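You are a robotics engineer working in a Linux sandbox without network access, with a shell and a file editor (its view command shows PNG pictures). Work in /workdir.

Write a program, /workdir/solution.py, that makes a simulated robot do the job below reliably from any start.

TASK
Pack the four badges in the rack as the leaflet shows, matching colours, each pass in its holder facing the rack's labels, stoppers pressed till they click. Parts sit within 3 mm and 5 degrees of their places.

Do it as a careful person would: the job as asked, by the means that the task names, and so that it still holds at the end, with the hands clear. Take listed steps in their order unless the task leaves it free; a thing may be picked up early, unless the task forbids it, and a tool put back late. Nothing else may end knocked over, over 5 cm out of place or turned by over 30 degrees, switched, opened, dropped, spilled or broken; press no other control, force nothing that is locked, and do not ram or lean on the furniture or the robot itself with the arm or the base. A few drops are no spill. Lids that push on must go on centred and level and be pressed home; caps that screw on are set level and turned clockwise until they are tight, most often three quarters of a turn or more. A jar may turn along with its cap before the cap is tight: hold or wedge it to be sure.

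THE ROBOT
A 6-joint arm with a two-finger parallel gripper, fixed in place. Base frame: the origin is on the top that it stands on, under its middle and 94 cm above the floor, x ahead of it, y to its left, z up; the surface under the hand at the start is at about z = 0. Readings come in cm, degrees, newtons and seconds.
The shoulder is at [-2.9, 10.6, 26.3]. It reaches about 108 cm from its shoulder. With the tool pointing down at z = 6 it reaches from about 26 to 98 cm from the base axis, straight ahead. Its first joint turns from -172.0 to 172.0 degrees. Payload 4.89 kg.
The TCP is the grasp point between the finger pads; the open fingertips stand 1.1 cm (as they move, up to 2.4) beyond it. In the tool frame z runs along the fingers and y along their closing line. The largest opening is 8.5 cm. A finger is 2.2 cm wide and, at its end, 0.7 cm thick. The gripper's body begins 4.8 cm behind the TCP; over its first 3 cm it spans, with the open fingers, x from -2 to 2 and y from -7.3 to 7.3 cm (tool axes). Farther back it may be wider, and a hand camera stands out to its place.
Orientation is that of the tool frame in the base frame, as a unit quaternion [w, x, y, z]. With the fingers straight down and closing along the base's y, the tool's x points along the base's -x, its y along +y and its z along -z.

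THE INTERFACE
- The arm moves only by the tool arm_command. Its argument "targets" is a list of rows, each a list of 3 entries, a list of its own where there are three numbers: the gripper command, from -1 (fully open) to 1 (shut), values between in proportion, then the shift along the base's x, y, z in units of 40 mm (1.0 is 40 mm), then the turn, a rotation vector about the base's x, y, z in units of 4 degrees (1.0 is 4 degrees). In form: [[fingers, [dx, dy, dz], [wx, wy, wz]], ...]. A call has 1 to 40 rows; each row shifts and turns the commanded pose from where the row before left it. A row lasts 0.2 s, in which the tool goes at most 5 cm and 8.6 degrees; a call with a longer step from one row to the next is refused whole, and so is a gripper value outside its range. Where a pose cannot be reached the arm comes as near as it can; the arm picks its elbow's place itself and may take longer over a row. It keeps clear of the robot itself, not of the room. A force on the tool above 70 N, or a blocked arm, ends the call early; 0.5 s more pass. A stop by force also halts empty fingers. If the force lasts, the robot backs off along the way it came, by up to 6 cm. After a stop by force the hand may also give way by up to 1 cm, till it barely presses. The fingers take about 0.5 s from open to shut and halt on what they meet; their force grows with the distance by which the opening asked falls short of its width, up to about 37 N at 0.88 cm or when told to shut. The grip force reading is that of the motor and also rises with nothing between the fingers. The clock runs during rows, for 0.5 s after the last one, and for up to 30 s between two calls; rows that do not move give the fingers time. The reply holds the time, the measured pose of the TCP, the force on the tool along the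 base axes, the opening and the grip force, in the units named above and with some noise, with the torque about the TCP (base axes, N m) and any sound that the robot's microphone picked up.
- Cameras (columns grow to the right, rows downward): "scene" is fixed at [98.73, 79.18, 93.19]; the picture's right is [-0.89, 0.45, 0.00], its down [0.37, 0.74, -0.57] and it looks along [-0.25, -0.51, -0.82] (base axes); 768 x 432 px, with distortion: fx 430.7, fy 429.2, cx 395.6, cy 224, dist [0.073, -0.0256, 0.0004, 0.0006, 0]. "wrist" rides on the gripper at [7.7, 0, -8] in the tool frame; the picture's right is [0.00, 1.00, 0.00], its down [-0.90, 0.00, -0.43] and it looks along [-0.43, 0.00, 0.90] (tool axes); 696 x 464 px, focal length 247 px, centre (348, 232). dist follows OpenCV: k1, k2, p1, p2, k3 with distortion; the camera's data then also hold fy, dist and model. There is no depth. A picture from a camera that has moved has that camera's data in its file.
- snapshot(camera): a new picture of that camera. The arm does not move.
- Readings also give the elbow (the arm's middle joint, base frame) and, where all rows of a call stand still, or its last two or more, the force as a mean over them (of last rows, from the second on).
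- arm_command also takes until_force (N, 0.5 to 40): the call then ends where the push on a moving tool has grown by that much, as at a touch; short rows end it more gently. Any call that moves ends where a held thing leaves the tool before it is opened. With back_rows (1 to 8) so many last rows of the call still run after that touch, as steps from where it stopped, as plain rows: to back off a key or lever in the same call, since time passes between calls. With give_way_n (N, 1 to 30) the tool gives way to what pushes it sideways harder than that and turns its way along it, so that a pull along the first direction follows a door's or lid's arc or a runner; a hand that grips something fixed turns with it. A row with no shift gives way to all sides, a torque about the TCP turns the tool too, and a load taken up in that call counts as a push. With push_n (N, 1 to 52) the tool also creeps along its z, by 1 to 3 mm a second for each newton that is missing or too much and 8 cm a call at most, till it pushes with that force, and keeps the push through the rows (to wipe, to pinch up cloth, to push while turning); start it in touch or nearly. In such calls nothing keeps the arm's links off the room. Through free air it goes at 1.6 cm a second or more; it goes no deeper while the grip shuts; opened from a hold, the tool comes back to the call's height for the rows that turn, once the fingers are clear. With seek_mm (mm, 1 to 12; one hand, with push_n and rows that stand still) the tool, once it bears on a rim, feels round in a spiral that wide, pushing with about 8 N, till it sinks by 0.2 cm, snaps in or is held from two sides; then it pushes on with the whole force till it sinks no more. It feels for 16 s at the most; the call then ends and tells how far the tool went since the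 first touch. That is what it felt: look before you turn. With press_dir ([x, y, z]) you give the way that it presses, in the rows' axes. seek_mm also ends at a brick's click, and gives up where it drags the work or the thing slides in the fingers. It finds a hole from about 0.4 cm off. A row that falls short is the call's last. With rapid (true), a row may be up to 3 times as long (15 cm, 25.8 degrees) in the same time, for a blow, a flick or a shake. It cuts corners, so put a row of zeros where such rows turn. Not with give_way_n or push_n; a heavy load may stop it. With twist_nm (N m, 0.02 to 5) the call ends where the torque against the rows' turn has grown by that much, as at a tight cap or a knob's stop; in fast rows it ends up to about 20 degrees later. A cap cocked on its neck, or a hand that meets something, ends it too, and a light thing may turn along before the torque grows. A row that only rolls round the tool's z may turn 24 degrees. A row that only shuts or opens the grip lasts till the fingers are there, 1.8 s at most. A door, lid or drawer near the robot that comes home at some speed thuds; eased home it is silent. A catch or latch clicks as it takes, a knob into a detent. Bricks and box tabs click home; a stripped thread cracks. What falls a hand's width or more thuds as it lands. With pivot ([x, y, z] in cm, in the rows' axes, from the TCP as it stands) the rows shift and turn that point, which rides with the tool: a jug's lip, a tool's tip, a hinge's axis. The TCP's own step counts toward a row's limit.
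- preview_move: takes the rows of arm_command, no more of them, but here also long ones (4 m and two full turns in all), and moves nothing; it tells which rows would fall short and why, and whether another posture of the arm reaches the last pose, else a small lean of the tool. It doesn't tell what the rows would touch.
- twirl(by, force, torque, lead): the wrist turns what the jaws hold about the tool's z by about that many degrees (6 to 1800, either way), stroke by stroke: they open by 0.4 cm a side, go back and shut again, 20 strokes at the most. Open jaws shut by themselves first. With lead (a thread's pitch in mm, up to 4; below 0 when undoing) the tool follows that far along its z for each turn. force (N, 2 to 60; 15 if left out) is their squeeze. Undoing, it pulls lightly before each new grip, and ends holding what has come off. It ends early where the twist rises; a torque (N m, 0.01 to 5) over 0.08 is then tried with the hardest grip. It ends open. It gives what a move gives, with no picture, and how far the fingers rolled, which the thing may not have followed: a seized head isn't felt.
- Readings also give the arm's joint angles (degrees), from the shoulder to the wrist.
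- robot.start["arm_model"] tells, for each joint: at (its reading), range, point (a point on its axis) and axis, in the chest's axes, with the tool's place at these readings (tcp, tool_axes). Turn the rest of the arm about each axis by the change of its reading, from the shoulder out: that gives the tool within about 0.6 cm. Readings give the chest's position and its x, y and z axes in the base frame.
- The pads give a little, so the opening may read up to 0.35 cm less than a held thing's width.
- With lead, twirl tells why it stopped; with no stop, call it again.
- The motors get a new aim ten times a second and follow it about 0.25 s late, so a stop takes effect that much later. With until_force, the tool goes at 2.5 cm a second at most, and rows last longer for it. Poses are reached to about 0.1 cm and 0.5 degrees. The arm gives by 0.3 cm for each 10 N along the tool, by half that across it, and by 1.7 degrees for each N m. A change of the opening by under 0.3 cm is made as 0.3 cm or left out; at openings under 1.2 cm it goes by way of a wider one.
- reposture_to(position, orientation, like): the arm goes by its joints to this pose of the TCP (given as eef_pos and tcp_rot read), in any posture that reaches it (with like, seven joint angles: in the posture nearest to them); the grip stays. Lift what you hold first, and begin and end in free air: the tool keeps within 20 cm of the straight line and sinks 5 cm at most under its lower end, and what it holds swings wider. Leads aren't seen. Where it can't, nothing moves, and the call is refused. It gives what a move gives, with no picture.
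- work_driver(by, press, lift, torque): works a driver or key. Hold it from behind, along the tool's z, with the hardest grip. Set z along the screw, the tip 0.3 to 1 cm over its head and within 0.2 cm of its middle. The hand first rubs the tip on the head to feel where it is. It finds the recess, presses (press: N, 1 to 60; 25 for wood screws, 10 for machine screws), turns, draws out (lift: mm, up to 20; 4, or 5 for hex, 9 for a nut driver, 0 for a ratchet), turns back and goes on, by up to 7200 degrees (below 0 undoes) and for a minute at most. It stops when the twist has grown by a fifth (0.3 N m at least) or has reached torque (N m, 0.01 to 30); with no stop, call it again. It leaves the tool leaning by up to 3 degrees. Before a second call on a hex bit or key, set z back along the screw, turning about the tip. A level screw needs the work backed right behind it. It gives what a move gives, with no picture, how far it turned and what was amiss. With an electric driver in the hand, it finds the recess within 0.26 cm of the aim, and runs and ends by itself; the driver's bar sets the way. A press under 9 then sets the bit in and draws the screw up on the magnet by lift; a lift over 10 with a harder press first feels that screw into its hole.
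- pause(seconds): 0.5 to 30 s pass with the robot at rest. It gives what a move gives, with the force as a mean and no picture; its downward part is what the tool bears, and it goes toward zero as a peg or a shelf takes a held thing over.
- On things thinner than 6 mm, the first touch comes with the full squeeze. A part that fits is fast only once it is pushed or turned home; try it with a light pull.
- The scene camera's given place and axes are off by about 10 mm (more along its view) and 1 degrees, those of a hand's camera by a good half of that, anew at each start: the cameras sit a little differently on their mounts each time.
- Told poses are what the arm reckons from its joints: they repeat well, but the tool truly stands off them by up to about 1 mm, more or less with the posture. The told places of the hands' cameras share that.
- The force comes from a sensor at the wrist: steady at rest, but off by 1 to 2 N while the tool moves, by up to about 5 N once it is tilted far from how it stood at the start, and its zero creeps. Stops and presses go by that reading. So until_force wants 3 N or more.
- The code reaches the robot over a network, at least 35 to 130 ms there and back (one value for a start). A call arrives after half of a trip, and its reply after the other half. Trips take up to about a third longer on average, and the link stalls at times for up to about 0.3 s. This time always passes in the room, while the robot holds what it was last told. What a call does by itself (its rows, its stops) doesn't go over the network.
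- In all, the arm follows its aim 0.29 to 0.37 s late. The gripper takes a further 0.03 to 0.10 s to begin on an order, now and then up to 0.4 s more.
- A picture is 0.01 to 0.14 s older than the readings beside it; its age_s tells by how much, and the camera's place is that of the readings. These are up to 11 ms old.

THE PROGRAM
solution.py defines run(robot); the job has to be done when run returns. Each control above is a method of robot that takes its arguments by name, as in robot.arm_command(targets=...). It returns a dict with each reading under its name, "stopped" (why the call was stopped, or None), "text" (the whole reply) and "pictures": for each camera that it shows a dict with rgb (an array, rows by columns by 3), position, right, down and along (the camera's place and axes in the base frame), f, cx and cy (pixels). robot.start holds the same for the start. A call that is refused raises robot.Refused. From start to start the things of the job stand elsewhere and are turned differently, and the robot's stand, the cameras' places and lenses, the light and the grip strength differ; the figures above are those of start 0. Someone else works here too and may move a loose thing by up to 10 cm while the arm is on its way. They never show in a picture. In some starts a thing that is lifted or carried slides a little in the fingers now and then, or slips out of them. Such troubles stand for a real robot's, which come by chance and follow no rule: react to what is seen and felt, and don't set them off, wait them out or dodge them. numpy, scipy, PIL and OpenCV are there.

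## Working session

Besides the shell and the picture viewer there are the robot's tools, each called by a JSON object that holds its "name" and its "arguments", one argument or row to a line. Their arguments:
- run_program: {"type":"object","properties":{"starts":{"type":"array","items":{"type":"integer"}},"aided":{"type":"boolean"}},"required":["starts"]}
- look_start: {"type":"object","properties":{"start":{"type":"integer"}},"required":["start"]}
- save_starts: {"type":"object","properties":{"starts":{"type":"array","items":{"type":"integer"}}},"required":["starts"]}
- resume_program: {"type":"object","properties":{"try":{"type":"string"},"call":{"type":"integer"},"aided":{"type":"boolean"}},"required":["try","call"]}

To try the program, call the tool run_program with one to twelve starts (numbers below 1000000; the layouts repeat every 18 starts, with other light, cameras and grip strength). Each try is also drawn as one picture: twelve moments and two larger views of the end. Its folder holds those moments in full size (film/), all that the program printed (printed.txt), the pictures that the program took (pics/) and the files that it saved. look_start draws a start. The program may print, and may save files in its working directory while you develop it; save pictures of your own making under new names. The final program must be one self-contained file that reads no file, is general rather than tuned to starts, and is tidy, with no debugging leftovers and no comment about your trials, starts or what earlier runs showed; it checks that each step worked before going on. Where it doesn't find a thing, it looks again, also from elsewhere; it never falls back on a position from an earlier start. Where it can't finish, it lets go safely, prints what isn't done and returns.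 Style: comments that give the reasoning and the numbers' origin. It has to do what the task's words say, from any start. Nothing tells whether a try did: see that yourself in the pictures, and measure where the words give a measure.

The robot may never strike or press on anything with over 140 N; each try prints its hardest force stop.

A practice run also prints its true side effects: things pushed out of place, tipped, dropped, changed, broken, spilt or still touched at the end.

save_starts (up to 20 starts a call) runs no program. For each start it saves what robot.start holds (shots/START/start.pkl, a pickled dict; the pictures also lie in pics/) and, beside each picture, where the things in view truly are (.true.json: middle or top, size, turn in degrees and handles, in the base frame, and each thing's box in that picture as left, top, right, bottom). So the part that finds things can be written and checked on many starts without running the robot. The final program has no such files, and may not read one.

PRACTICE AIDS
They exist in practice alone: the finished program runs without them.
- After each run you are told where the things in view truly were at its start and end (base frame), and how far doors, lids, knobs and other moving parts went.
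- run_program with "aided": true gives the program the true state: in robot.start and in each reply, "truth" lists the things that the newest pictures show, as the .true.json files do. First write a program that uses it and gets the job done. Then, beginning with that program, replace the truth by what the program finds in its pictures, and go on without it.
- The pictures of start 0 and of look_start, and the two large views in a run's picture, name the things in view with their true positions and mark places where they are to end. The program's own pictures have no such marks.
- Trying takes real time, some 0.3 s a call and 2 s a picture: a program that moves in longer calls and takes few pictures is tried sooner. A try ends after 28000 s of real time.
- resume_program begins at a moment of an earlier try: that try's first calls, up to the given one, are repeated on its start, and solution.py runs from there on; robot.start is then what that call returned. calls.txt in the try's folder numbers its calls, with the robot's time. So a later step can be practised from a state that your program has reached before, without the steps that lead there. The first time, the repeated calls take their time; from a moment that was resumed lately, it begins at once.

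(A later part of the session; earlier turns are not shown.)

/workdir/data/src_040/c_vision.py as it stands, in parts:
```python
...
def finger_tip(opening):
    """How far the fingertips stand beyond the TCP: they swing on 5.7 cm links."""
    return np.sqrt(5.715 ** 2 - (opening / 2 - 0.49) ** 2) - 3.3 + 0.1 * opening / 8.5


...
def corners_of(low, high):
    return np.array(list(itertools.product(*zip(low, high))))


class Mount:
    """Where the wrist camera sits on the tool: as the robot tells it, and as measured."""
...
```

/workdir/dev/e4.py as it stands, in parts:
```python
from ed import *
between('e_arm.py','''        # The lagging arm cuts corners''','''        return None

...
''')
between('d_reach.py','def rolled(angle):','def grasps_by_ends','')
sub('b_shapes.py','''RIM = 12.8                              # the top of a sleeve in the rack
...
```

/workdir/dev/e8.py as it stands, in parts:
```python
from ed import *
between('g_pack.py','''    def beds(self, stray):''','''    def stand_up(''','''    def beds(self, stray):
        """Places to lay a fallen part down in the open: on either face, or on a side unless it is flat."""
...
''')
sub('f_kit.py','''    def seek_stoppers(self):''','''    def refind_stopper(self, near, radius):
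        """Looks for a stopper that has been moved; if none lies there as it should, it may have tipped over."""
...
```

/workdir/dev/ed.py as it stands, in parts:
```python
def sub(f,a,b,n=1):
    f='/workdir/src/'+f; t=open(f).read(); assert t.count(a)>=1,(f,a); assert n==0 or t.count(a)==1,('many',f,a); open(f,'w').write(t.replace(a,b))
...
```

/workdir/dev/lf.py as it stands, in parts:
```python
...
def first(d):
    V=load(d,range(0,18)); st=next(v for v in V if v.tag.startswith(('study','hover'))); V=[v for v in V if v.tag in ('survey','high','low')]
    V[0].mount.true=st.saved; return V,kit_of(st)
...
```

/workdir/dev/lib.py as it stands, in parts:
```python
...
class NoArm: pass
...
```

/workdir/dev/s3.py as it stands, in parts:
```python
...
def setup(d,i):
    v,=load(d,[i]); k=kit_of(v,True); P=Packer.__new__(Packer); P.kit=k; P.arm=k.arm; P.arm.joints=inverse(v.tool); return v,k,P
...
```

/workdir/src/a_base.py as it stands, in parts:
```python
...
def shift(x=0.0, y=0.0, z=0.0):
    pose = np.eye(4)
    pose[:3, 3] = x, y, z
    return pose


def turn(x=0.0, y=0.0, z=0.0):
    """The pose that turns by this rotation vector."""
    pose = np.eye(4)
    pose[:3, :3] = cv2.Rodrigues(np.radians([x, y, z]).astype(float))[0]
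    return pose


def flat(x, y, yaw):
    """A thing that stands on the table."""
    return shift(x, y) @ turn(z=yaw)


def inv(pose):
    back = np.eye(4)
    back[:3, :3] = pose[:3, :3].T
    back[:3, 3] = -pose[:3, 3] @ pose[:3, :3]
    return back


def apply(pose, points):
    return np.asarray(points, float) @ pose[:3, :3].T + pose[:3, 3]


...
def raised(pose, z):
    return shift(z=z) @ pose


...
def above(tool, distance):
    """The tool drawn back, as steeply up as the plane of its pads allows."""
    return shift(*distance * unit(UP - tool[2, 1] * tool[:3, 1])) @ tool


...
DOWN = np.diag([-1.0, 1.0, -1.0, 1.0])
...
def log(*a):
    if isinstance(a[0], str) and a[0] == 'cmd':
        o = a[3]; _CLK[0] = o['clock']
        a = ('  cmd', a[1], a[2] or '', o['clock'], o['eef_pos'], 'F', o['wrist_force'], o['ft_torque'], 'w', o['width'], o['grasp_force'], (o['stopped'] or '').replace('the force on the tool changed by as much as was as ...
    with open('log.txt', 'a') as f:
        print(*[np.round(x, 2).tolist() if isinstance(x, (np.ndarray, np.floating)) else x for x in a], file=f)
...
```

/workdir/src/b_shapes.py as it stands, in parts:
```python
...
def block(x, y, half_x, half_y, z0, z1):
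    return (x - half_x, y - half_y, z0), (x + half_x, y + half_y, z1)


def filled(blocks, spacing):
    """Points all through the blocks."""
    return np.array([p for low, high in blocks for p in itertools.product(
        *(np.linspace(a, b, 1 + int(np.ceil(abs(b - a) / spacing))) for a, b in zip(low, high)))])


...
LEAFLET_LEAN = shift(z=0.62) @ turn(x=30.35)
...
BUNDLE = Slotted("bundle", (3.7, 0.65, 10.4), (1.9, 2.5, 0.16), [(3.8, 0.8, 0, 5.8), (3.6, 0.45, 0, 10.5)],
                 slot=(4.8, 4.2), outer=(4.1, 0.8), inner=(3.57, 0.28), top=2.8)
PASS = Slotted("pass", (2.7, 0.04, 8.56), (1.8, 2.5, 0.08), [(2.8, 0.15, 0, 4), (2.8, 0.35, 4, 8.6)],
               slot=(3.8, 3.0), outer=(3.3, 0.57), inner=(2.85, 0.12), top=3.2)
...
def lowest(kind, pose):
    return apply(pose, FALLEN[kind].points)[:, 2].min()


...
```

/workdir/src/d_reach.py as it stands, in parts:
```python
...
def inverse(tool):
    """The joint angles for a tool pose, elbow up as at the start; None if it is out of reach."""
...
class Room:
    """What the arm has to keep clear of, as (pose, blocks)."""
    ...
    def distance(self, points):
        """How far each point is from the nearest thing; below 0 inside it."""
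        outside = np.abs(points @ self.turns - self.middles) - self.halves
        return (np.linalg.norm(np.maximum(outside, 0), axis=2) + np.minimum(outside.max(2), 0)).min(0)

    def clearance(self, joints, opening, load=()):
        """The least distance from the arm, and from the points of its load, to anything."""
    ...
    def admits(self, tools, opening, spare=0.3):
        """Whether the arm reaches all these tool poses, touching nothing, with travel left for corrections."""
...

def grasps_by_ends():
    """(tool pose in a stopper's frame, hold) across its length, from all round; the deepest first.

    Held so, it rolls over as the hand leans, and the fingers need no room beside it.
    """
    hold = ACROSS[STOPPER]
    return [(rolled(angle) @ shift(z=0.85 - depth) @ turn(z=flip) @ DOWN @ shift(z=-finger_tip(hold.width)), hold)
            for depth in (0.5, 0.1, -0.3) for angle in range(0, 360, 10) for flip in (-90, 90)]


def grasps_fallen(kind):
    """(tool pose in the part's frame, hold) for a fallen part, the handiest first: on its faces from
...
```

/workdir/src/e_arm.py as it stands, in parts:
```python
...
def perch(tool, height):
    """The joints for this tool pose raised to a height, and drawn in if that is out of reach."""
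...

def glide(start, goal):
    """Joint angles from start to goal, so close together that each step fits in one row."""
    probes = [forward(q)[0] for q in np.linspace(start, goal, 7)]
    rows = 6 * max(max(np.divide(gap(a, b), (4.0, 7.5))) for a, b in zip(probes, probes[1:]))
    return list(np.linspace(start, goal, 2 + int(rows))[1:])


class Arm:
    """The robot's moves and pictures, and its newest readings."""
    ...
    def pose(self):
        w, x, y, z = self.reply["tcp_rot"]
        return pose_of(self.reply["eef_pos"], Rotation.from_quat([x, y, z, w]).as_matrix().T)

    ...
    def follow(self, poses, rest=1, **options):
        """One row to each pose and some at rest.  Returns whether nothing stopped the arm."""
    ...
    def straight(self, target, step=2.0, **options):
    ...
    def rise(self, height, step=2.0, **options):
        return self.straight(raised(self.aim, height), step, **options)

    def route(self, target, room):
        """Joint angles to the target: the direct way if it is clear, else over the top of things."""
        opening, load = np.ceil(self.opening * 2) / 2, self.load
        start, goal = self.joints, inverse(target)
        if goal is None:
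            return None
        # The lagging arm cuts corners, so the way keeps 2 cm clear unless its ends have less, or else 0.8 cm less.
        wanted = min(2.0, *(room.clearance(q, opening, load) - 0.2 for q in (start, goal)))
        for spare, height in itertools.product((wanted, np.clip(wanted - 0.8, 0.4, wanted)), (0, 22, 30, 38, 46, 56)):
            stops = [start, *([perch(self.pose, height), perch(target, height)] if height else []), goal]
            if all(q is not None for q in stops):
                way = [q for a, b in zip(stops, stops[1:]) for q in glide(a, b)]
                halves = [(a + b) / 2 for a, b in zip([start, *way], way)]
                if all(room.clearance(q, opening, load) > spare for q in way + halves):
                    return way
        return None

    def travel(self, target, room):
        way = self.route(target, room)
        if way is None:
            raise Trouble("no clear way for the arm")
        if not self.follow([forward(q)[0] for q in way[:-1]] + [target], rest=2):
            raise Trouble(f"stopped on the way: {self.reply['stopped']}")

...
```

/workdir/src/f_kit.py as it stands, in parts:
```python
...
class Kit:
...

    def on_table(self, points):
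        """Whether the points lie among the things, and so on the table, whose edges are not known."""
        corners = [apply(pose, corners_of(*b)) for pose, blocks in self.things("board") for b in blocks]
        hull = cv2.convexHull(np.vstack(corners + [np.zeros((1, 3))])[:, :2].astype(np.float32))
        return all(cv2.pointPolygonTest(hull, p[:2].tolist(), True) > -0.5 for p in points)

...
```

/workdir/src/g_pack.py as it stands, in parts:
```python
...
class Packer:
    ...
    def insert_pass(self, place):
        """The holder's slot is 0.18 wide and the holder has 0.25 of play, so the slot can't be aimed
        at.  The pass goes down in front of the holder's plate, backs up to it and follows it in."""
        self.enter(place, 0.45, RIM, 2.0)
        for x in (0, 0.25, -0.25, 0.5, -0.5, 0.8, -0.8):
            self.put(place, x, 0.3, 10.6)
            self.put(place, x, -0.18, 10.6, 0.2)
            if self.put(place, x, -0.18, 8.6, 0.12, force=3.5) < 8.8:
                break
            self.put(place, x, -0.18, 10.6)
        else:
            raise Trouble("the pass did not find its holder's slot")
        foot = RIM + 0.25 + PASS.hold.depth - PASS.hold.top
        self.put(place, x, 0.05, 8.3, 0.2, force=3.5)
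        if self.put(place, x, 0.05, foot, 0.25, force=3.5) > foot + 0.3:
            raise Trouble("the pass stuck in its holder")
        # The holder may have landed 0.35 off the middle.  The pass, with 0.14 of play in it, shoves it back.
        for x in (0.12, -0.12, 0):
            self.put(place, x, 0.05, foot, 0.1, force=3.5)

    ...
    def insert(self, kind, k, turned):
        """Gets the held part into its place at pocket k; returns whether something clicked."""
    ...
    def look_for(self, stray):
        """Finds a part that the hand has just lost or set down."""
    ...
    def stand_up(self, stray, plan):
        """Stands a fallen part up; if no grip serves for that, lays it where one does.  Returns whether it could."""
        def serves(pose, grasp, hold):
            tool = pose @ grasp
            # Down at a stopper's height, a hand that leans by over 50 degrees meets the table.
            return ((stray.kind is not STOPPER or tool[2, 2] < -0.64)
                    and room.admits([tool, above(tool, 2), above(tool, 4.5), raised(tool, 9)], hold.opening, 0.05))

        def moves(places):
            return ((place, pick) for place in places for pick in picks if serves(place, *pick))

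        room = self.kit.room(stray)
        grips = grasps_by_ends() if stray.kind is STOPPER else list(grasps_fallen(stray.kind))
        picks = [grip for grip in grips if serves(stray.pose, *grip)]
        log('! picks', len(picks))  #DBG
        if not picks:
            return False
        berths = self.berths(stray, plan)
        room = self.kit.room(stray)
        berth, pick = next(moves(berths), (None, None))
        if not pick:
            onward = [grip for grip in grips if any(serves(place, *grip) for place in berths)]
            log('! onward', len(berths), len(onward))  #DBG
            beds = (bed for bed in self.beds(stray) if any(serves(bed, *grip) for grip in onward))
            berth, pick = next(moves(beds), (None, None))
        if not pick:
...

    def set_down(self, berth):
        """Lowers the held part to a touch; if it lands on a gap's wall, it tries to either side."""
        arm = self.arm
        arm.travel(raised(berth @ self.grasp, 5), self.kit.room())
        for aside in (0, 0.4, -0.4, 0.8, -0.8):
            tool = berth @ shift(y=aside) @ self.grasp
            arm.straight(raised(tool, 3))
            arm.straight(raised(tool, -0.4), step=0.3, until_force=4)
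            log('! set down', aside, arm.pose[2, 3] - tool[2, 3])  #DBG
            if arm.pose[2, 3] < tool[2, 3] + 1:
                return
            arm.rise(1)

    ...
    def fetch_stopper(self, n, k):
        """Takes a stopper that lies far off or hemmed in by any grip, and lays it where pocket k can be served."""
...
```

View /workdir/runs/044_start103/film.png

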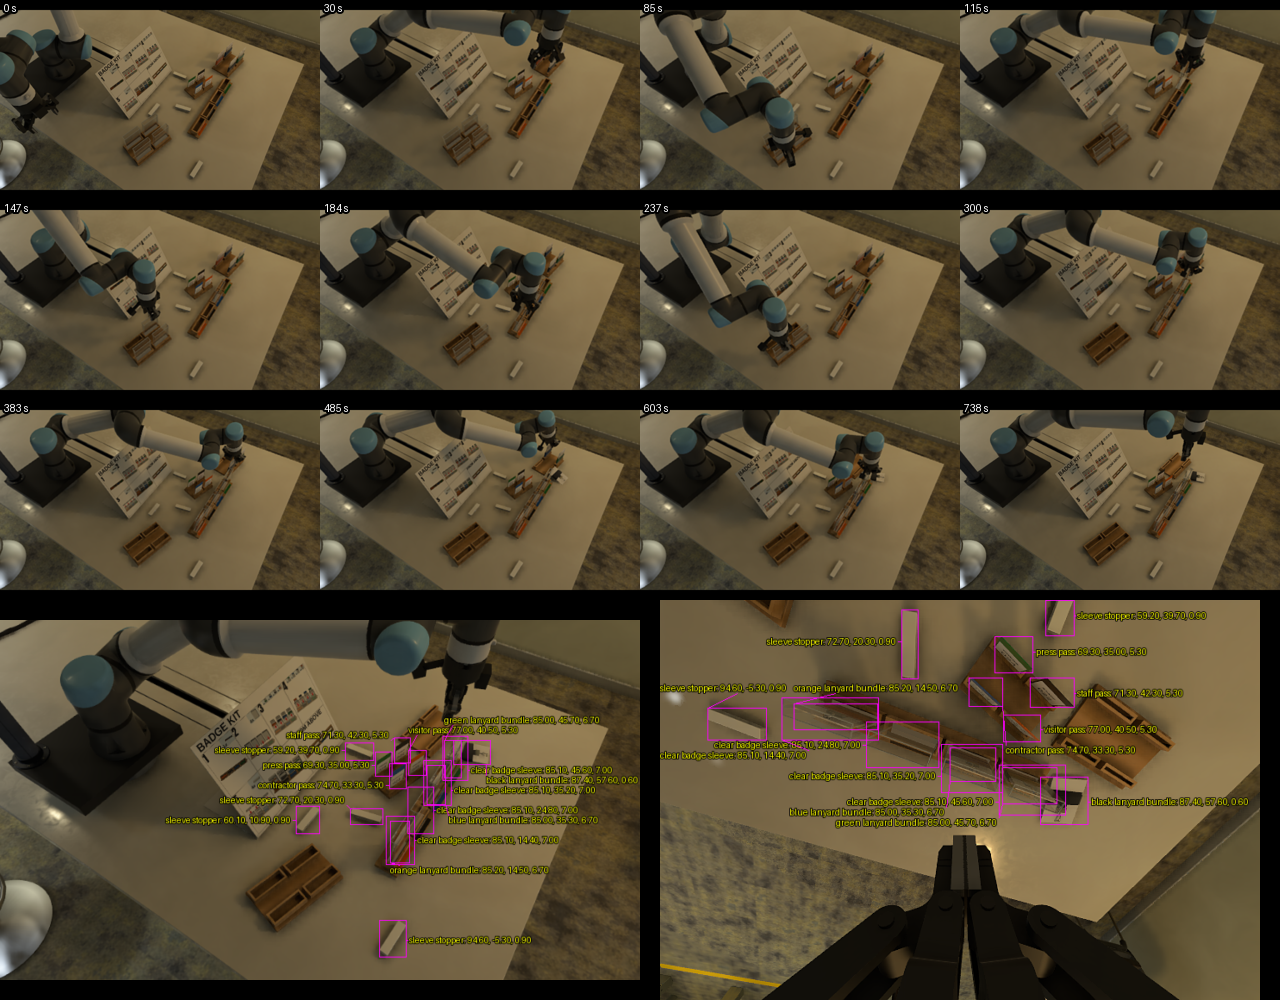

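```bash
cd /workdir && cp -r src data/src_044 && cat dev/ed.py && cd dev && python - <<'E'
from ed import *
sub('e_arm.py','''def glide(start, goal):''','''def climb(tool, height):
    """Joint angles straight up from a tool pose to a height, so close that a glide bows out by under 0.1 cm."""
    low = min(tool[2, 3], height)
    return [perch(tool, z) for z in np.linspace(height, low, 1 + int((height - low) / 7.9), endpoint=False)[::-1]]


def glide(start, goal):''')
sub('e_arm.py','''*([perch(self.pose, height), perch(target, height)] if height else []), goal]''','''*(climb(self.pose, height) + climb(target, height)[::-1] if height else []), goal]''')
sub('g_pack.py','''        for x in (0.12, -0.12, 0):
''','''        for x in (0.2, -0.2, 0.14, -0.14, 0):
''')
sub('f_kit.py','''    def on_table(self, points):
        """Whether the points lie among the things, and so on the table, whose edges are not known."""''','''    def on_table(self, points, beyond=0.5):
        """Whether the points lie among the things, or just beyond, and so on the table, whose edges are not known."""''')
sub('f_kit.py','''p[:2].tolist(), True) > -0.5 for p''','''p[:2].tolist(), True) > -beyond for p''')
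sub('d_reach.py','''def grasps_by_ends():''','''def pokes(point):
    """Tool poses that put the shut fingertips down at a point, the upright ones first."""
    tips = corners_of(*block(0, 0, 1.1, 0.7, finger_tip(0), finger_tip(0)))
    for lean in (0, 15, 30, 45):
        for bearing, roll in itertools.product(range(0, 360 if lean else 1, 45), range(0, 360, 45)):
            tool = turn(z=bearing) @ turn(y=lean) @ turn(z=roll) @ DOWN
            corners = apply(tool, tips)
            yield shift(*point - np.r_[corners.mean(0)[:2], corners[:, 2].min()]) @ tool


def grasps_by_ends():''')
sub('g_pack.py','''        if not picks:
            return False
        berths =''','''        if not picks:
            return stray.kind is not PASS and self.shove(stray, lambda pose: any(serves(pose, *grip) for grip in grips))
        berths =''')
sub('g_pack.py','''    def set_down(self, berth):''','''    def shove(self, stray, good):
        """Pushes a hemmed-in part the shortest free way to where good(pose) holds.  Returns whether it did."""
        arm, kit = self.arm, self.kit
        body = apply(stray.pose, filled([stray.kind.body], 0.7)).clip((-np.inf, -np.inf, 0.5))
        room, crowded, middle = kit.room(stray), kit.room(), body.mean(0)
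        for length, bearing in itertools.product((3, 5, 8, 12), range(0, 360, 20)):
            frame = flat(*middle[:2], bearing)
            way, (along, across, _) = frame[:3, 0], apply(inv(frame), body).T
            gaps = [room.distance(body + t * way).min() for t in range(length + 1)]
            if min(gaps) < min(0.45, gaps[0] - 0.1) or not kit.on_table([middle + length * way], 7):
                continue
            # Pushed through its middle it hardly turns; all the same it goes 2 cm farther than it must.
            if all(good(shift(*t * way) @ stray.pose) for t in (length - 2, length)):
                behind = (along[abs(across) < 1.3].min() - 1.7, 0, max(lowest(stray.kind, stray.pose), 0) + 0.3)
                stroke = shift(*(length + 0.7) * way)
                for tool in pokes(apply(frame, behind)):
                    if (crowded.admits([raised(tool, z) for z in (0, 2, 5)], 0, 0.15)
                            and room.admits([shift(*length / 2 * way) @ tool, stroke @ tool, raised(stroke @ tool, 5)], 0, 0.15)):
                        log('== shove', stray.kind.name, length, bearing, 'lean', np.degrees(np.arccos(-tool[2, 2])))  #DBG
                        arm.grip(0)
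                        arm.travel(raised(tool, 5), crowded)
                        if arm.straight(tool, step=0.3, until_force=4):
                            arm.straight(stroke @ tool, step=0.3, until_force=6)
                        arm.rise(5)
                        stray.pose = shift(*length * way) @ stray.pose
                        self.look_for(stray)
                        return True
        return False

    def set_down(self, berth):''')
E
cat > /tmp/t2.py <<'E'
import sys; sys.path.insert(0,'/workdir/dev')
from s3 import *
n=len(glob.glob('/workdir/runs/044_start103/v*.pkl'))
v,k,P=setup('044_start103',n-2)
s=k.strays[0]
class E(Exception): pass
def grip(o): raise E
P.arm.grip=grip
t=time.time()
try: print(P.stand_up(s,None))
except E: print('chosen')
print(time.time()-t); print(open('/tmp/log.txt').read()[-200:])
v,k,P=setup('044_start114',111)
got={}
def hover(pose,grasp,hold): got.update(pose=pose,grasp=grasp,hold=hold); raise E
P.hover=hover
try: P.fetch_stopper(0,0)
except E: pass
T=got['pose']@got['grasp']; h=got['hold']
A=NoArm(); A.opening=h.opening; A.load=(); A.joints=inverse(v.tool); A.pose=v.tool
w=Arm.route(A,above(T,h.depth+3),k.room()); print(w and len(w))
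E
python /tmp/t2.py; sed -n '/^def finger_tip/,/^class/p' ../src/c_vision.py | head -50
```

```text
def sub(f,a,b,n=1):
    f='/workdir/src/'+f; t=open(f).read(); assert t.count(a)>=1,(f,a); assert n==0 or t.count(a)==1,('many',f,a); open(f,'w').write(t.replace(a,b))
def between(f,a,b,new):
    f='/workdir/src/'+f; t=open(f).read(); i=t.index(a); j=t.index(b,i); open(f,'w').write(t[:i]+new+t[j:])
False
4.521751165390015
== stand up stopper [68.1, 7.07, 1.05] 0.0 grasp [0.0, -0.61, 1.07] lean 70.0
roomiest 23 0.27
== fetch stopper [69.02, 13.66, 93.95] to [63.08, 12.97, 93.95] [3.34, 0.78, -150.0] lean 40.0
! picks 0

32
def finger_tip(opening):
    """How far the fingertips stand beyond the TCP: they swing on 5.7 cm links."""
    return np.sqrt(5.715 ** 2 - (opening / 2 - 0.49) ** 2) - 3.3 + 0.1 * opening / 8.5


def hand_blocks(opening):
    """The gripper in the tool frame: pad, finger and links of each side, and the palm."""
    tip, y = finger_tip(opening), opening / 2
    side = [((-1.1, y, tip - 3.75), (1.1, y + 0.7, tip)),
            ((-1.35, y + 0.4, tip - 6.0), (1.35, y + 1.5, tip - 1.3)),
            ((-1.35, y + 0.4, tip - 6.0), (1.35, y + 3.0, tip - 4.0)),
            ((-2.0, y - 0.3, tip - 8.0), (2.0, y + 3.3, tip - 4.9)),
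            ((-2.0, 0.0, -9.0), (2.0, 5.8 + 0.3 * y, -4.8))]
    mirrored = [((a[0], -b[1], a[2]), (b[0], -a[1], b[2])) for a, b in side]
    return np.array(side + mirrored + [((-3.8, -3.8, -9.0), (2.0, 3.8, -4.8))])


def corners_of(low, high):
    return np.array(list(itertools.product(*zip(low, high))))


class Mount:
```

```bash
cd /workdir/dev && cat > /tmp/t3.py <<'E'
import sys; sys.path.insert(0,'/workdir/dev')
from s3 import *
n=len(glob.glob('/workdir/runs/044_start103/v*.pkl'))
v,kit,P=setup('044_start103',n-2)
stray=kit.strays[0]
room=kit.room(stray); grips=list(grasps_fallen(BUNDLE))
def serves(pose, grasp, hold):
    tool = pose @ grasp
    return room.admits([tool, above(tool, 2), above(tool, 4.5), raised(tool, 9)], hold.opening, 0.05)
body = apply(stray.pose, filled([stray.kind.body], 0.7)).clip((-np.inf, -np.inf, 0.5)); middle=body.mean(0); crowded=kit.room()
for length,bearing in itertools.product((3,5,8),range(0,360,20)):
    frame = flat(*middle[:2], bearing)
    way, (along, across, _) = frame[:3, 0], apply(inv(frame), body).T
    gaps = [room.distance(body + t * way).min() for t in range(length + 1)]
    if min(gaps) < min(0.45, gaps[0] - 0.1): continue
    behind = (along[abs(across) < 1.3].min() - 1.7, 0, 0.3)
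    T=[t for t in pokes(apply(frame,behind)) if inverse(t) is not None]
    print(length,bearing,kit.on_table([middle+length*way],7),[sum(serves(shift(*t*way)@stray.pose,*g) for g in grips) for t in (length-2,length)],apply(frame,behind),len(T),max([round(crowded.clearance(inverse(t),0),2) for t in T],default=None))
E
python /tmp/t3.py
```

```text
3 0 True [np.int64(0), np.int64(0)] [79.91 57.51  0.3 ] 72 -0.1
3 20 True [np.int64(0), np.int64(0)] [80.74 55.14  0.3 ] 96 0.3
3 40 True [np.int64(0), np.int64(0)] [81.4  52.58  0.3 ] 104 0.3
3 60 True [np.int64(0), np.int64(2)] [83.26 50.57  0.3 ] 104 -0.12
3 80 True [np.int64(0), np.int64(5)] [86.16 51.2   0.3 ] 72 -0.61
3 100 True [np.int64(0), np.int64(4)] [88.24 52.02  0.3 ] 64 -0.98
5 0 True [np.int64(0), np.int64(0)] [79.91 57.51  0.3 ] 72 -0.1
5 20 True [np.int64(0), np.int64(0)] [80.74 55.14  0.3 ] 96 0.3
5 40 True [np.int64(0), np.int64(0)] [81.4  52.58  0.3 ] 104 0.3
5 60 True [np.int64(2), np.int64(0)] [83.26 50.57  0.3 ] 104 -0.12
5 80 True [np.int64(5), np.int64(2)] [86.16 51.2   0.3 ] 72 -0.61
8 0 True [np.int64(0), np.int64(0)] [79.91 57.51  0.3 ] 72 -0.1
8 20 True [np.int64(0), np.int64(0)] [80.74 55.14  0.3 ] 96 0.3
8 40 True [np.int64(0), np.int64(0)] [81.4  52.58  0.3 ] 104 0.3
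8 60 True [np.int64(0), 0] [83.26 50.57  0.3 ] 104 -0.12
8 80 True [0, np.int64(0)] [86.16 51.2   0.3 ] 72 -0.61
```

```bash
cd /workdir && tail -12 runs/044_start103/calls.txt | cut -c1-200; tail -8 runs/044_start103/log.txt | cut -c1-200; cat build.py; sed -n '/^class Mount/,/^class View/p' src/c_vision.py
```

```text
264 692.6 s arm_command
265 692.7 s snapshot
266 705.0 s arm_command
267 705.1 s snapshot
268 708.6 s arm_command
269 708.7 s snapshot
270 716.5 s arm_command
271 716.5 s snapshot
272 730.6 s snapshot
273 732.4 s arm_command
274 737.6 s arm_command
275 737.7 s snapshot
look 87 trouble [86.89, 52.49, 18.72]
! truth [('black lanyar', [87.4, 57.6, 0.6], 90)]
  cmd 5  732.4 [84.58, 50.91, 29.98] F [-0.2, 1.5, 1.1] [-0.35, 0.0, 0.03] w 0.0 28.8  
      lag [0.05, -0.01, -0.02] [-0.0, -0.0, 0.0]
  cmd 21  737.6 [83.2, 32.93, 34.08] F [0.2, 0.7, -0.4] [-0.12, 0.03, 0.01] w 0.0 28.8  
      lag [-0.01, 0.02, -0.01] [-0.13, 0.09, 0.06]
look 88 end [83.2, 32.95, 34.09]
cpu 159.151435574
import glob,re,sys
def build(debug=True,extra=''):
    t=''.join(open(f).read() for f in sorted(glob.glob('/workdir/src/*.py')))
    if not debug:
        t=re.sub(r'(?ms)^[ \t]*#DBG\{\n.*?^[ \t]*#DBG\}\n','',t)
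        t=''.join(l for l in t.splitlines(True) if '#DBG' not in l)
    return t+extra
if __name__=='__main__':
    extra=open(sys.argv[2]).read() if len(sys.argv)>2 else ''
    open('/workdir/solution.py','w').write(build(sys.argv[1]!='final',extra))
class Mount:
    """Where the wrist camera sits on the tool: as the robot tells it, and as measured."""

    def __init__(self, start):
        picture, model = start["pictures"]["wrist"], start["arm_model"]
        tool = pose_of(np.add(model["tcp"], start["chest position"]), model["tool_axes"])
        self.told = inv(tool) @ camera_pose(picture)
        # One reading's turn is rough; the camera's axes on the tool are known to be these.
        self.told[:3, :3] = (turn(y=-25.45) @ turn(z=90))[:3, :3]
        self.true = self.told.copy()
        self.margin = 30                # px kept clear round the gripper until it is calibrated


def camera_pose(picture):
    return pose_of(picture["position"], [picture["right"], picture["down"], picture["along"]])


class View:
```

```bash
cd /workdir && cat > dev/x8.py <<'E'

def run(robot):
    Mount.__init__ = lambda self, s: None
    arm = Arm(robot)
    def where():
        t = robot.snapshot(camera="scene").get('truth') or []
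        print('   at', [(x['centre'], x['yaw'], x['tilt']) for x in t if 'black lany' in x['name']])
    arm.grip(0)
    room = Room([(flat(84.94, 30, -90), [block(0, 0, 20, 1.1, 0, 12.8)])])
    where()
    c = np.array([86.4, 57.3, 0])
    for force, way in ((5, (0, 2.5, 0)), (12, (0, 2.5, 0))):
        tool = next(t for t in pokes(c + (0, 0, 1.3)) if room.admits([t, raised(t, 5), shift(*way) @ t], 0, 0.3))
        print('lean', np.degrees(np.arccos(-tool[2, 2])), tool[:3, :3].round(2))
        arm.travel(raised(tool, 5), room)
        arm.straight(raised(tool, 0.6))
        print(arm.straight(raised(tool, -1), step=0.1, until_force=force), arm.reply['wrist_force'], arm.pose[2, 3] - tool[2, 3])
        for k in range(2):
            arm.straight(shift(*np.array(way) / 2) @ arm.aim, step=0.3, until_force=15); print(arm.reply['wrist_force'], arm.pose[:3, 3])
        arm.rise(5); where()
        c = c + way
E
python build.py dbg dev/x8.py
```

```text
(no output)
```

{"name": "resume_program", "arguments": {
  "try": "044_start103",
  "call": 273,
  "aided": true
}}

```text
start 103: the program ran to its end; ended at 770 s after 17 calls; force stops 0; side effects: none; picture: runs/045_start103/film.png
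truly, at the start (base frame, cm): clear badge sleeve middle [70.5, -12.7, 6.8], turned 74.0 degrees; orange lanyard bundle middle [74.7, 60.3, 6.2], turned 82.0 degrees; visitor pass middle [77.0, 40.5, 5.3], turned 72.0 degrees; clear badge sleeve middle [73.4, -2.5, 6.8], turned 74.0 degrees; black lanyard bundle middle [83.1, 59.1, 6.2], turned 82.0 degrees; staff pass middle [71.3, 42.3, 5.3], turned 72.0 degrees; clear badge sleeve middle [63.2, -10.7, 6.8], turned 74.0 degrees; blue lanyard bundle middle [76.1, 69.8, 6.2], turned 82.0 degrees; contractor pass middle [74.7, 33.3, 5.3], turned 72.0 degrees; clear badge sleeve middle [66.1, -0.5, 6.8], turned 74.0 degrees; green lanyard bundle middle [84.4, 68.6, 6.2], turned 82.0 degrees; press pass middle [69.3, 35.0, 5.3], turned 72.0 degrees; sleeve stopper middle [59.2, 39.7, 0.9], turned 4.0 degrees; sleeve stopper middle [94.6, -5.3, 0.9], turned -93.0 degrees; sleeve stopper middle [72.7, 20.3, 0.9], turned 13.0 degrees; sleeve stopper middle [60.1, 10.9, 0.9], turned -90.0 degrees
truly, at the end (base frame, cm): clear badge sleeve middle [85.1, 24.8, 7.0], turned 90.0 degrees; orange lanyard bundle middle [85.2, 14.5, 6.7], turned 90.0 degrees; visitor pass middle [77.0, 40.5, 5.3], turned 72.0 degrees; clear badge sleeve middle [85.1, 45.6, 7.0], turned 90.0 degrees; black lanyard bundle middle [87.6, 60.3, 0.6], turned 106.0 degrees; staff pass middle [71.3, 42.3, 5.3], turned 72.0 degrees; clear badge sleeve middle [85.1, 35.2, 7.0], turned 90.0 degrees; blue lanyard bundle middle [85.0, 35.3, 6.7], turned 90.0 degrees; contractor pass middle [74.7, 33.3, 5.3], turned 72.0 degrees; clear badge sleeve middle [85.1, 14.4, 7.0], turned 90.0 degrees; green lanyard bundle middle [85.0, 45.7, 6.7], turned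 90.0 degrees; press pass middle [69.3, 35.0, 5.3], turned 72.0 degrees; sleeve stopper middle [59.2, 39.7, 0.9], turned 4.0 degrees; sleeve stopper middle [94.6, -5.3, 0.9], turned -93.0 degrees; sleeve stopper middle [72.7, 20.3, 0.9], turned 13.0 degrees; sleeve stopper middle [60.1, 10.9, 0.9], turned -90.0 degrees
   at [([87.4, 57.6, 0.6], 106.0, 90)]
lean 29.999999999999993 [[ 0.87 -0.    0.5 ]
 [-0.   -1.   -0.  ]
 [ 0.5   0.   -0.87]]
False [-1.1, 0.2, 1.1] -0.10322595639255416
[-0.6, 0.2, 0.2] [85.21 58.6   4.15]
[-1.4, 0.8, -0.2] [84.79 59.94  6.35]
   at [([87.4, 58.1, 0.6], 106.0, 90)]
lean 29.999999999999993 [[-0.07  0.93  0.35]
 [ 0.93 -0.07  0.35]
 [ 0.35  0.35 -0.87]]
True [-4.0, 0.9, 11.4] -0.2596220594604466
[-0.7, -2.1, 12.8] [85.67 60.17  3.77]
[-1.0, 1.3, 1.4] [85.7  61.49  3.79]
   at [([87.6, 60.3, 0.6], 106.0, 90)]
```

```bash
cd /workdir && cat > dev/x8.py <<'E'

def run(robot):
    Mount.__init__ = lambda self, s: None
    arm = Arm(robot)
    def where(c):
        t = robot.snapshot(camera="wrist").get('truth') or []
        print('   at', [(x['name'][:14], x['centre'], x['yaw'], x['tilt']) for x in t if np.linalg.norm(np.subtract(x['centre'], c)) < 8 and x['centre'][2] < 3])
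    arm.grip(0)
    room = Room([(flat(84.94, 30, -90), [block(0, 0, 20, 1.1, 0, 12.8)]), (flat(73.5, 37.4, 72), [block(0, 0, 7.5, 4.5, 0, 10)]),
        (flat(52.47, 19.23, -90.58) @ LEAFLET_LEAN, [block(0, -0.25, 21.8, 0.25, 0, 29.9)])])
    for c, way, force, least in (((86.4, 57.3, 1.3), (0, 4, 0), 8, 0), ((72.7, 20.3, 1.7), (0, -4, 0), 8, 0), ((72.7, 16.3, 1.7), (0, -4, 0), 15, 25), ((94.6, -5.3, 1.7), (-4, 0, 0), 8, 0)):
        c = np.array(c)
        tool = next(t for t in pokes(c) if room.admits([t, raised(t, 5), shift(*way) @ t], 0, 0.3) and np.degrees(np.arccos(-t[2, 2])) >= least - 1)
        print('lean', np.degrees(np.arccos(-tool[2, 2])), tool[:3, :3].round(2).tolist())
        arm.travel(raised(tool, 8), room); where(c)
        arm.straight(raised(tool, 0.6))
        print(arm.straight(raised(tool, -1), step=0.1, until_force=4), arm.reply['wrist_force'], arm.pose[2, 3] - tool[2, 3])
        arm.follow([], rest=4, push_n=force, press_dir=[0, 0, -1]); print(arm.reply['wrist_force'], arm.pose[:3, 3], arm.reply['stopped'])
        arm.straight(shift(*way) @ arm.aim, step=0.3, push_n=force, press_dir=[0, 0, -1]); print(arm.reply['wrist_force'], arm.pose[:3, 3], arm.reply['stopped'])
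        arm.rise(8); where(c)
E
python build.py dbg dev/x8.py
```

```text
(no output)
```

{"name": "resume_program", "arguments": {
  "try": "044_start103",
  "call": 273,
  "aided": true
}}

```text
start 103: the program crashed; ended at 734 s after 1 calls; force stops 0; side effects: none; picture: runs/046_start103/film.png
truly, at the start (base frame, cm): clear badge sleeve middle [70.5, -12.7, 6.8], turned 74.0 degrees; orange lanyard bundle middle [74.7, 60.3, 6.2], turned 82.0 degrees; visitor pass middle [77.0, 40.5, 5.3], turned 72.0 degrees; clear badge sleeve middle [73.4, -2.5, 6.8], turned 74.0 degrees; black lanyard bundle middle [83.1, 59.1, 6.2], turned 82.0 degrees; staff pass middle [71.3, 42.3, 5.3], turned 72.0 degrees; clear badge sleeve middle [63.2, -10.7, 6.8], turned 74.0 degrees; blue lanyard bundle middle [76.1, 69.8, 6.2], turned 82.0 degrees; contractor pass middle [74.7, 33.3, 5.3], turned 72.0 degrees; clear badge sleeve middle [66.1, -0.5, 6.8], turned 74.0 degrees; green lanyard bundle middle [84.4, 68.6, 6.2], turned 82.0 degrees; press pass middle [69.3, 35.0, 5.3], turned 72.0 degrees; sleeve stopper middle [59.2, 39.7, 0.9], turned 4.0 degrees; sleeve stopper middle [94.6, -5.3, 0.9], turned -93.0 degrees; sleeve stopper middle [72.7, 20.3, 0.9], turned 13.0 degrees; sleeve stopper middle [60.1, 10.9, 0.9], turned -90.0 degrees
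truly, at the end (base frame, cm): clear badge sleeve middle [85.1, 24.8, 7.0], turned 90.0 degrees; orange lanyard bundle middle [85.2, 14.5, 6.7], turned 90.0 degrees; visitor pass middle [77.0, 40.5, 5.3], turned 72.0 degrees; clear badge sleeve middle [85.1, 45.6, 7.0], turned 90.0 degrees; black lanyard bundle middle [87.4, 57.6, 0.6], turned 106.0 degrees; staff pass middle [71.3, 42.3, 5.3], turned 72.0 degrees; clear badge sleeve middle [85.1, 35.2, 7.0], turned 90.0 degrees; blue lanyard bundle middle [85.0, 35.3, 6.7], turned 90.0 degrees; contractor pass middle [74.7, 33.3, 5.3], turned 72.0 degrees; clear badge sleeve middle [85.1, 14.4, 7.0], turned 90.0 degrees; green lanyard bundle middle [85.0, 45.7, 6.7], turned 90.0 degrees; press pass middle [69.3, 35.0, 5.3], turned 72.0 degrees; sleeve stopper middle [59.2, 39.7, 0.9], turned 4.0 degrees; sleeve stopper middle [94.6, -5.3, 0.9], turned -93.0 degrees; sleeve stopper middle [72.7, 20.3, 0.9], turned 13.0 degrees; sleeve stopper middle [60.1, 10.9, 0.9], turned -90.0 degrees
Traceback (most recent call last):
  File "solution.py", line 2288, in run
    tool = next(t for t in pokes(c) if room.admits([t, raised(t, 5), shift(*way) @ t], 0, 0.3) and np.degrees(np.arccos(-t[2, 2])) >= least - 1)
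StopIteration
```

```bash
cd /workdir && sed -i 's/((86.4, 57.3, 1.3), (0, 4, 0), 8, 0)/((86.4, 57.3, 1.3), (0, 2.5, 0), 8, 0)/; s/        tool = next(t for t in pokes(c) if \(.*\))$/        tool = next((t for t in pokes(c) if \1), None)\n        if tool is None: continue/' dev/x8.py && python build.py dbg dev/x8.py && tail -12 solution.py | cut -c1-200
```

```text
        (flat(52.47, 19.23, -90.58) @ LEAFLET_LEAN, [block(0, -0.25, 21.8, 0.25, 0, 29.9)])])
    for c, way, force, least in (((86.4, 57.3, 1.3), (0, 2.5, 0), 8, 0), ((72.7, 20.3, 1.7), (0, -4, 0), 8, 0), ((72.7, 16.3, 1.7), (0, -4, 0), 15, 25), ((94.6, -5.3, 1.7), (-4, 0, 0), 8, 0)):
        c = np.array(c)
        tool = next((t for t in pokes(c) if room.admits([t, raised(t, 5), shift(*way) @ t], 0, 0.3) and np.degrees(np.arccos(-t[2, 2])) >= least - 1), None)
        if tool is None: continue
        print('lean', np.degrees(np.arccos(-tool[2, 2])), tool[:3, :3].round(2).tolist())
        arm.travel(raised(tool, 8), room); where(c)
        arm.straight(raised(tool, 0.6))
        print(arm.straight(raised(tool, -1), step=0.1, until_force=4), arm.reply['wrist_force'], arm.pose[2, 3] - tool[2, 3])
        arm.follow([], rest=4, push_n=force, press_dir=[0, 0, -1]); print(arm.reply['wrist_force'], arm.pose[:3, 3], arm.reply['stopped'])
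        arm.straight(shift(*way) @ arm.aim, step=0.3, push_n=force, press_dir=[0, 0, -1]); print(arm.reply['wrist_force'], arm.pose[:3, 3], arm.reply['stopped'])
        arm.rise(8); where(c)
```

{"name": "resume_program", "arguments": {
  "try": "044_start103",
  "call": 273,
  "aided": true
}}

```text
start 103: the program crashed; ended at 764 s after 16 calls; force stops 0; side effects: none; picture: runs/047_start103/film.png
truly, at the start (base frame, cm): clear badge sleeve middle [70.5, -12.7, 6.8], turned 74.0 degrees; orange lanyard bundle middle [74.7, 60.3, 6.2], turned 82.0 degrees; visitor pass middle [77.0, 40.5, 5.3], turned 72.0 degrees; clear badge sleeve middle [73.4, -2.5, 6.8], turned 74.0 degrees; black lanyard bundle middle [83.1, 59.1, 6.2], turned 82.0 degrees; staff pass middle [71.3, 42.3, 5.3], turned 72.0 degrees; clear badge sleeve middle [63.2, -10.7, 6.8], turned 74.0 degrees; blue lanyard bundle middle [76.1, 69.8, 6.2], turned 82.0 degrees; contractor pass middle [74.7, 33.3, 5.3], turned 72.0 degrees; clear badge sleeve middle [66.1, -0.5, 6.8], turned 74.0 degrees; green lanyard bundle middle [84.4, 68.6, 6.2], turned 82.0 degrees; press pass middle [69.3, 35.0, 5.3], turned 72.0 degrees; sleeve stopper middle [59.2, 39.7, 0.9], turned 4.0 degrees; sleeve stopper middle [94.6, -5.3, 0.9], turned -93.0 degrees; sleeve stopper middle [72.7, 20.3, 0.9], turned 13.0 degrees; sleeve stopper middle [60.1, 10.9, 0.9], turned -90.0 degrees
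truly, at the end (base frame, cm): clear badge sleeve middle [85.1, 24.8, 7.0], turned 90.0 degrees; orange lanyard bundle middle [85.1, 14.5, 6.7], turned 90.0 degrees; visitor pass middle [77.0, 40.5, 5.3], turned 72.0 degrees; clear badge sleeve middle [85.1, 45.6, 7.0], turned 90.0 degrees; black lanyard bundle middle [87.4, 57.6, 0.6], turned 106.0 degrees; staff pass middle [71.3, 42.3, 5.3], turned 72.0 degrees; clear badge sleeve middle [85.1, 35.2, 7.0], turned 90.0 degrees; blue lanyard bundle middle [85.0, 35.3, 6.7], turned 90.0 degrees; contractor pass middle [74.7, 33.3, 5.3], turned 72.0 degrees; clear badge sleeve middle [85.0, 14.4, 7.0], turned 90.0 degrees; green lanyard bundle middle [85.0, 45.7, 6.7], turned 90.0 degrees; press pass middle [69.3, 35.0, 5.3], turned 72.0 degrees; sleeve stopper middle [59.2, 39.7, 0.9], turned 4.0 degrees; sleeve stopper middle [94.6, -5.3, 0.9], turned -93.0 degrees; sleeve stopper middle [72.7, 17.0, 0.9], turned 13.0 degrees; sleeve stopper middle [60.1, 10.9, 0.9], turned -90.0 degrees
lean 0.0 [[-1.0, 0.0, 0.0], [0.0, 1.0, 0.0], [0.0, 0.0, -1.0]]
   at [('sleeve stopper', [72.7, 20.3, 0.9], 13.0, 0)]
False [-0.3, -0.1, 0.8] -0.08395512802832084
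[-3.0, -0.3, 7.4] [72.73 20.31  4.  ] None
[-0.3, 3.7, 8.7] [72.75 16.44  4.  ] None
   at [('sleeve stopper', [72.8, 16.5, 0.9], 13.0, 0)]
lean 29.999999999999993 [[-0.87, 0.0, -0.5], [0.0, 1.0, 0.0], [0.5, 0.0, -0.87]]
   at [('sleeve stopper', [72.8, 16.5, 0.9], 13.0, 0)]
False [0.0, 0.0, 0.7] -0.08322595639255326
[-5.2, -0.6, 15.0] [73.89 16.32  4.22] None
[-2.1, 9.0, 14.2] [74.01 12.59  2.55] None
Traceback (most recent call last):
  File "solution.py", line 2296, in run
    arm.rise(8); where(c)
    ~~~~~~~~^^^
  File "solution.py", line 1112, in rise
    return self.straight(raised(self.aim, height), step, **options)
           ~~~~~~~~~~~~~^^^^^^^^^^^^^^^^^^^^^^^^^^^^^^^^^^^^^^^^^^^
  File "solution.py", line 1104, in straight
    if self.follow([between(start, target, (k + 1) / rows) for k in range(rows)], **options):
       ~~~~~~~~~~~^^^^^^^^^^^^^^^^^^^^^^^^^^^^^^^^^^^^^^^^^^^^^^^^^^^^^^^^^^^^^^^^^^^^^^^^^^
  File "solution.py", line 1096, in follow
    raise Trouble("the arm fell short of its aim")
<run_path>.Trouble: the arm fell short of its aim
```

```bash
cd /workdir && grep -E "== (drag|fetch)" runs/03[2-9]*/log.txt runs/04[0-4]*/log.txt | cut -c1-170; d=$(grep -l "== drag" runs/03[6-9]*/log.txt runs/040*/log.txt | tail -1); grep -A22 -m1 "== drag" $d | grep -v lag | cut -c1-190
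```

```text
runs/032_start22/log.txt:== fetch stopper [55.87, -26.89, 171.05] to [57.01, -31.83, 171.05] [-0.88, 0.51, -30.0] lean 25.0
runs/032_start32/log.txt:== fetch stopper [102.33, 20.22, 169.31] to [67.4, 22.09, -55.69] [3.2, 0.69, -150.0] lean 35.0
runs/037_start68/log.txt:== fetch stopper [102.09, 19.64, 168.49] to [67.07, 21.89, -56.51] [3.2, 0.69, -150.0] lean 35.0
runs/037_start75/log.txt:== drag stopper [83.51, -66.69, 0.71] lean 40.0
runs/037_start75/log.txt:== drag stopper [83.43, -66.7, 1.03] lean 40.0
runs/037_start75/log.txt:== drag stopper [82.94, -66.29, 2.54] lean 40.0
runs/037_start75/log.txt:== drag stopper [82.59, -66.05, 2.61] lean 40.0
runs/037_start75/log.txt:== drag stopper [82.09, -65.66, 2.85] lean 40.0
runs/037_start75/log.txt:== fetch stopper [81.75, -65.4, 4.55] to [63.14, -36.08, 94.55] [-3.34, 0.78, -30.0] lean 40.0
runs/037_start75/log.txt:== fetch stopper [41.26, -85.78, 5.98] to [43.22, -60.15, 5.98] [-0.96, 0.6, -150.0] lean 30.0
runs/038_start75/log.txt:== drag stopper [83.4, -66.74, 0.6] lean 40.0
runs/038_start75/log.txt:== drag stopper [82.95, -66.28, 1.8] lean 40.0
runs/038_start75/log.txt:== fetch stopper [82.01, -65.45, 2.38] to [63.08, -36.02, 92.38] [-3.34, 0.78, -30.0] lean 40.0
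runs/040_start104/log.txt:== fetch stopper [102.28, 20.04, 169.02] to [64.51, 19.2, -55.98] [3.2, 0.69, -150.0] lean 35.0
runs/040_start104/log.txt:== fetch stopper [71.19, 26.17, 131.63] to [64.49, 19.17, -48.37] [-3.34, 0.78, -30.0] lean 40.0
runs/044_start111/log.txt:== drag stopper [83.62, -66.93, 0.61] lean 40.0
runs/044_start111/log.txt:== drag stopper [83.09, -66.57, 3.33] lean 40.0
runs/044_start111/log.txt:== drag stopper [82.29, -65.94, 3.67] lean 40.0
runs/044_start111/log.txt:== fetch stopper [81.38, -65.09, 3.44] to [63.14, -36.12, 93.44] [-3.2, 0.69, -30.0] lean 35.0
runs/044_start114/log.txt:== drag stopper [70.03, 13.87, 93.68] lean 30.0
runs/044_start114/log.txt:== drag stopper [69.62, 13.72, 93.52] lean 30.0
runs/044_start114/log.txt:== drag stopper [69.44, 13.72, 93.3] lean 25.0
runs/044_start114/log.txt:== fetch stopper [69.02, 13.66, 93.95] to [63.08, 12.97, 93.95] [3.34, 0.78, -150.0] lean 40.0
runs/044_start114/log.txt:== fetch stopper [69.02, 13.66, 93.95] to [63.08, 12.97, 93.95] [3.34, 0.78, -150.0] lean 40.0
runs/044_start114/log.txt:== fetch stopper [69.02, 13.66, 93.95] to [63.08, 12.97, 93.95] [3.34, 0.78, -150.0] lean 40.0
runs/044_start114/log.txt:== fetch stopper [69.02, 13.66, 93.95] to [63.08, 12.97, 93.95] [3.34, 0.78, -150.0] lean 40.0
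runs/044_start114/log.txt:== fetch stopper [69.02, 13.66, 93.95] to [63.08, 12.97, 93.95] [3.34, 0.78, -150.0] lean 40.0
runs/044_start114/log.txt:== fetch stopper [69.02, 13.66, 93.95] to [63.08, 12.97, 93.95] [3.34, 0.78, -150.0] lean 40.0
runs/044_start115/log.txt:== fetch stopper [98.58, 42.15, 49.93] to [77.09, 26.13, 139.93] [-2.98, 0.26, -15.0] lean 25.0
== drag stopper [83.4, -66.74, 0.6] lean 40.0
  cmd 2  804.4 [75.12, -14.83, 19.25] F [-0.2, -0.3, 0.2] [0.01, -0.01, -0.05] w 0.0 30.5  
  cmd 21  809.5 [77.01, -65.23, 6.2] F [0.1, -0.4, 1.1] [0.07, 0.11, -0.02] w 0.0 30.3  
look 82 hover [76.99, -65.23, 6.18]
stopper check [0.04, 0.11, -0.66] 0.63
TRUE to take sleeve stopper off [-0.03, -0.17, 0.05] yaw 1.1 tilt 0 [0.0, 1.7]
  cmd 3  811.3 [78.68, -66.01, 4.94] F [-0.5, -0.2, 0.5] [0.01, -0.01, -0.02] w 0.0 31.1  
  cmd 16 {'until_force': 4} 815.2 [78.69, -66.11, 3.78] F [-0.2, -0.4, 1.4] [0.0, 0.0, -0.03] w 0.0 30.4 stopped in row 16: touch 
  cmd 8 {'until_force': 15} 817.4 [77.21, -64.76, 3.8] F [0.1, 0.0, -0.1] [-0.03, 0.01, -0.07] w 0.0 30.6  
  cmd 4  818.9 [77.21, -64.76, 7.81] F [-0.2, -0.6, -0.8] [0.0, -0.07, -0.02] w 0.0 30.9  
  cmd 8  821.3 [73.94, -67.49, 24.71] F [1.2, 0.0, 0.0] [0.0, 0.18, -0.09] w 0.0 30.5  
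look 83 hover [73.94, -67.51, 24.68]
  stopper? [82.95, -66.28, 1.8] 0.95 1.0 [-0.01, 0.07, 0.18]
roomiest 0 0
roomiest 34 0.12
== drag stopper [82.95, -66.28, 1.8] lean 40.0
  cmd 2  823.5 [73.95, -67.49, 24.7] F [1.1, -0.1, 0.3] [0.02, 0.18, -0.08] w 0.0 30.5  
```

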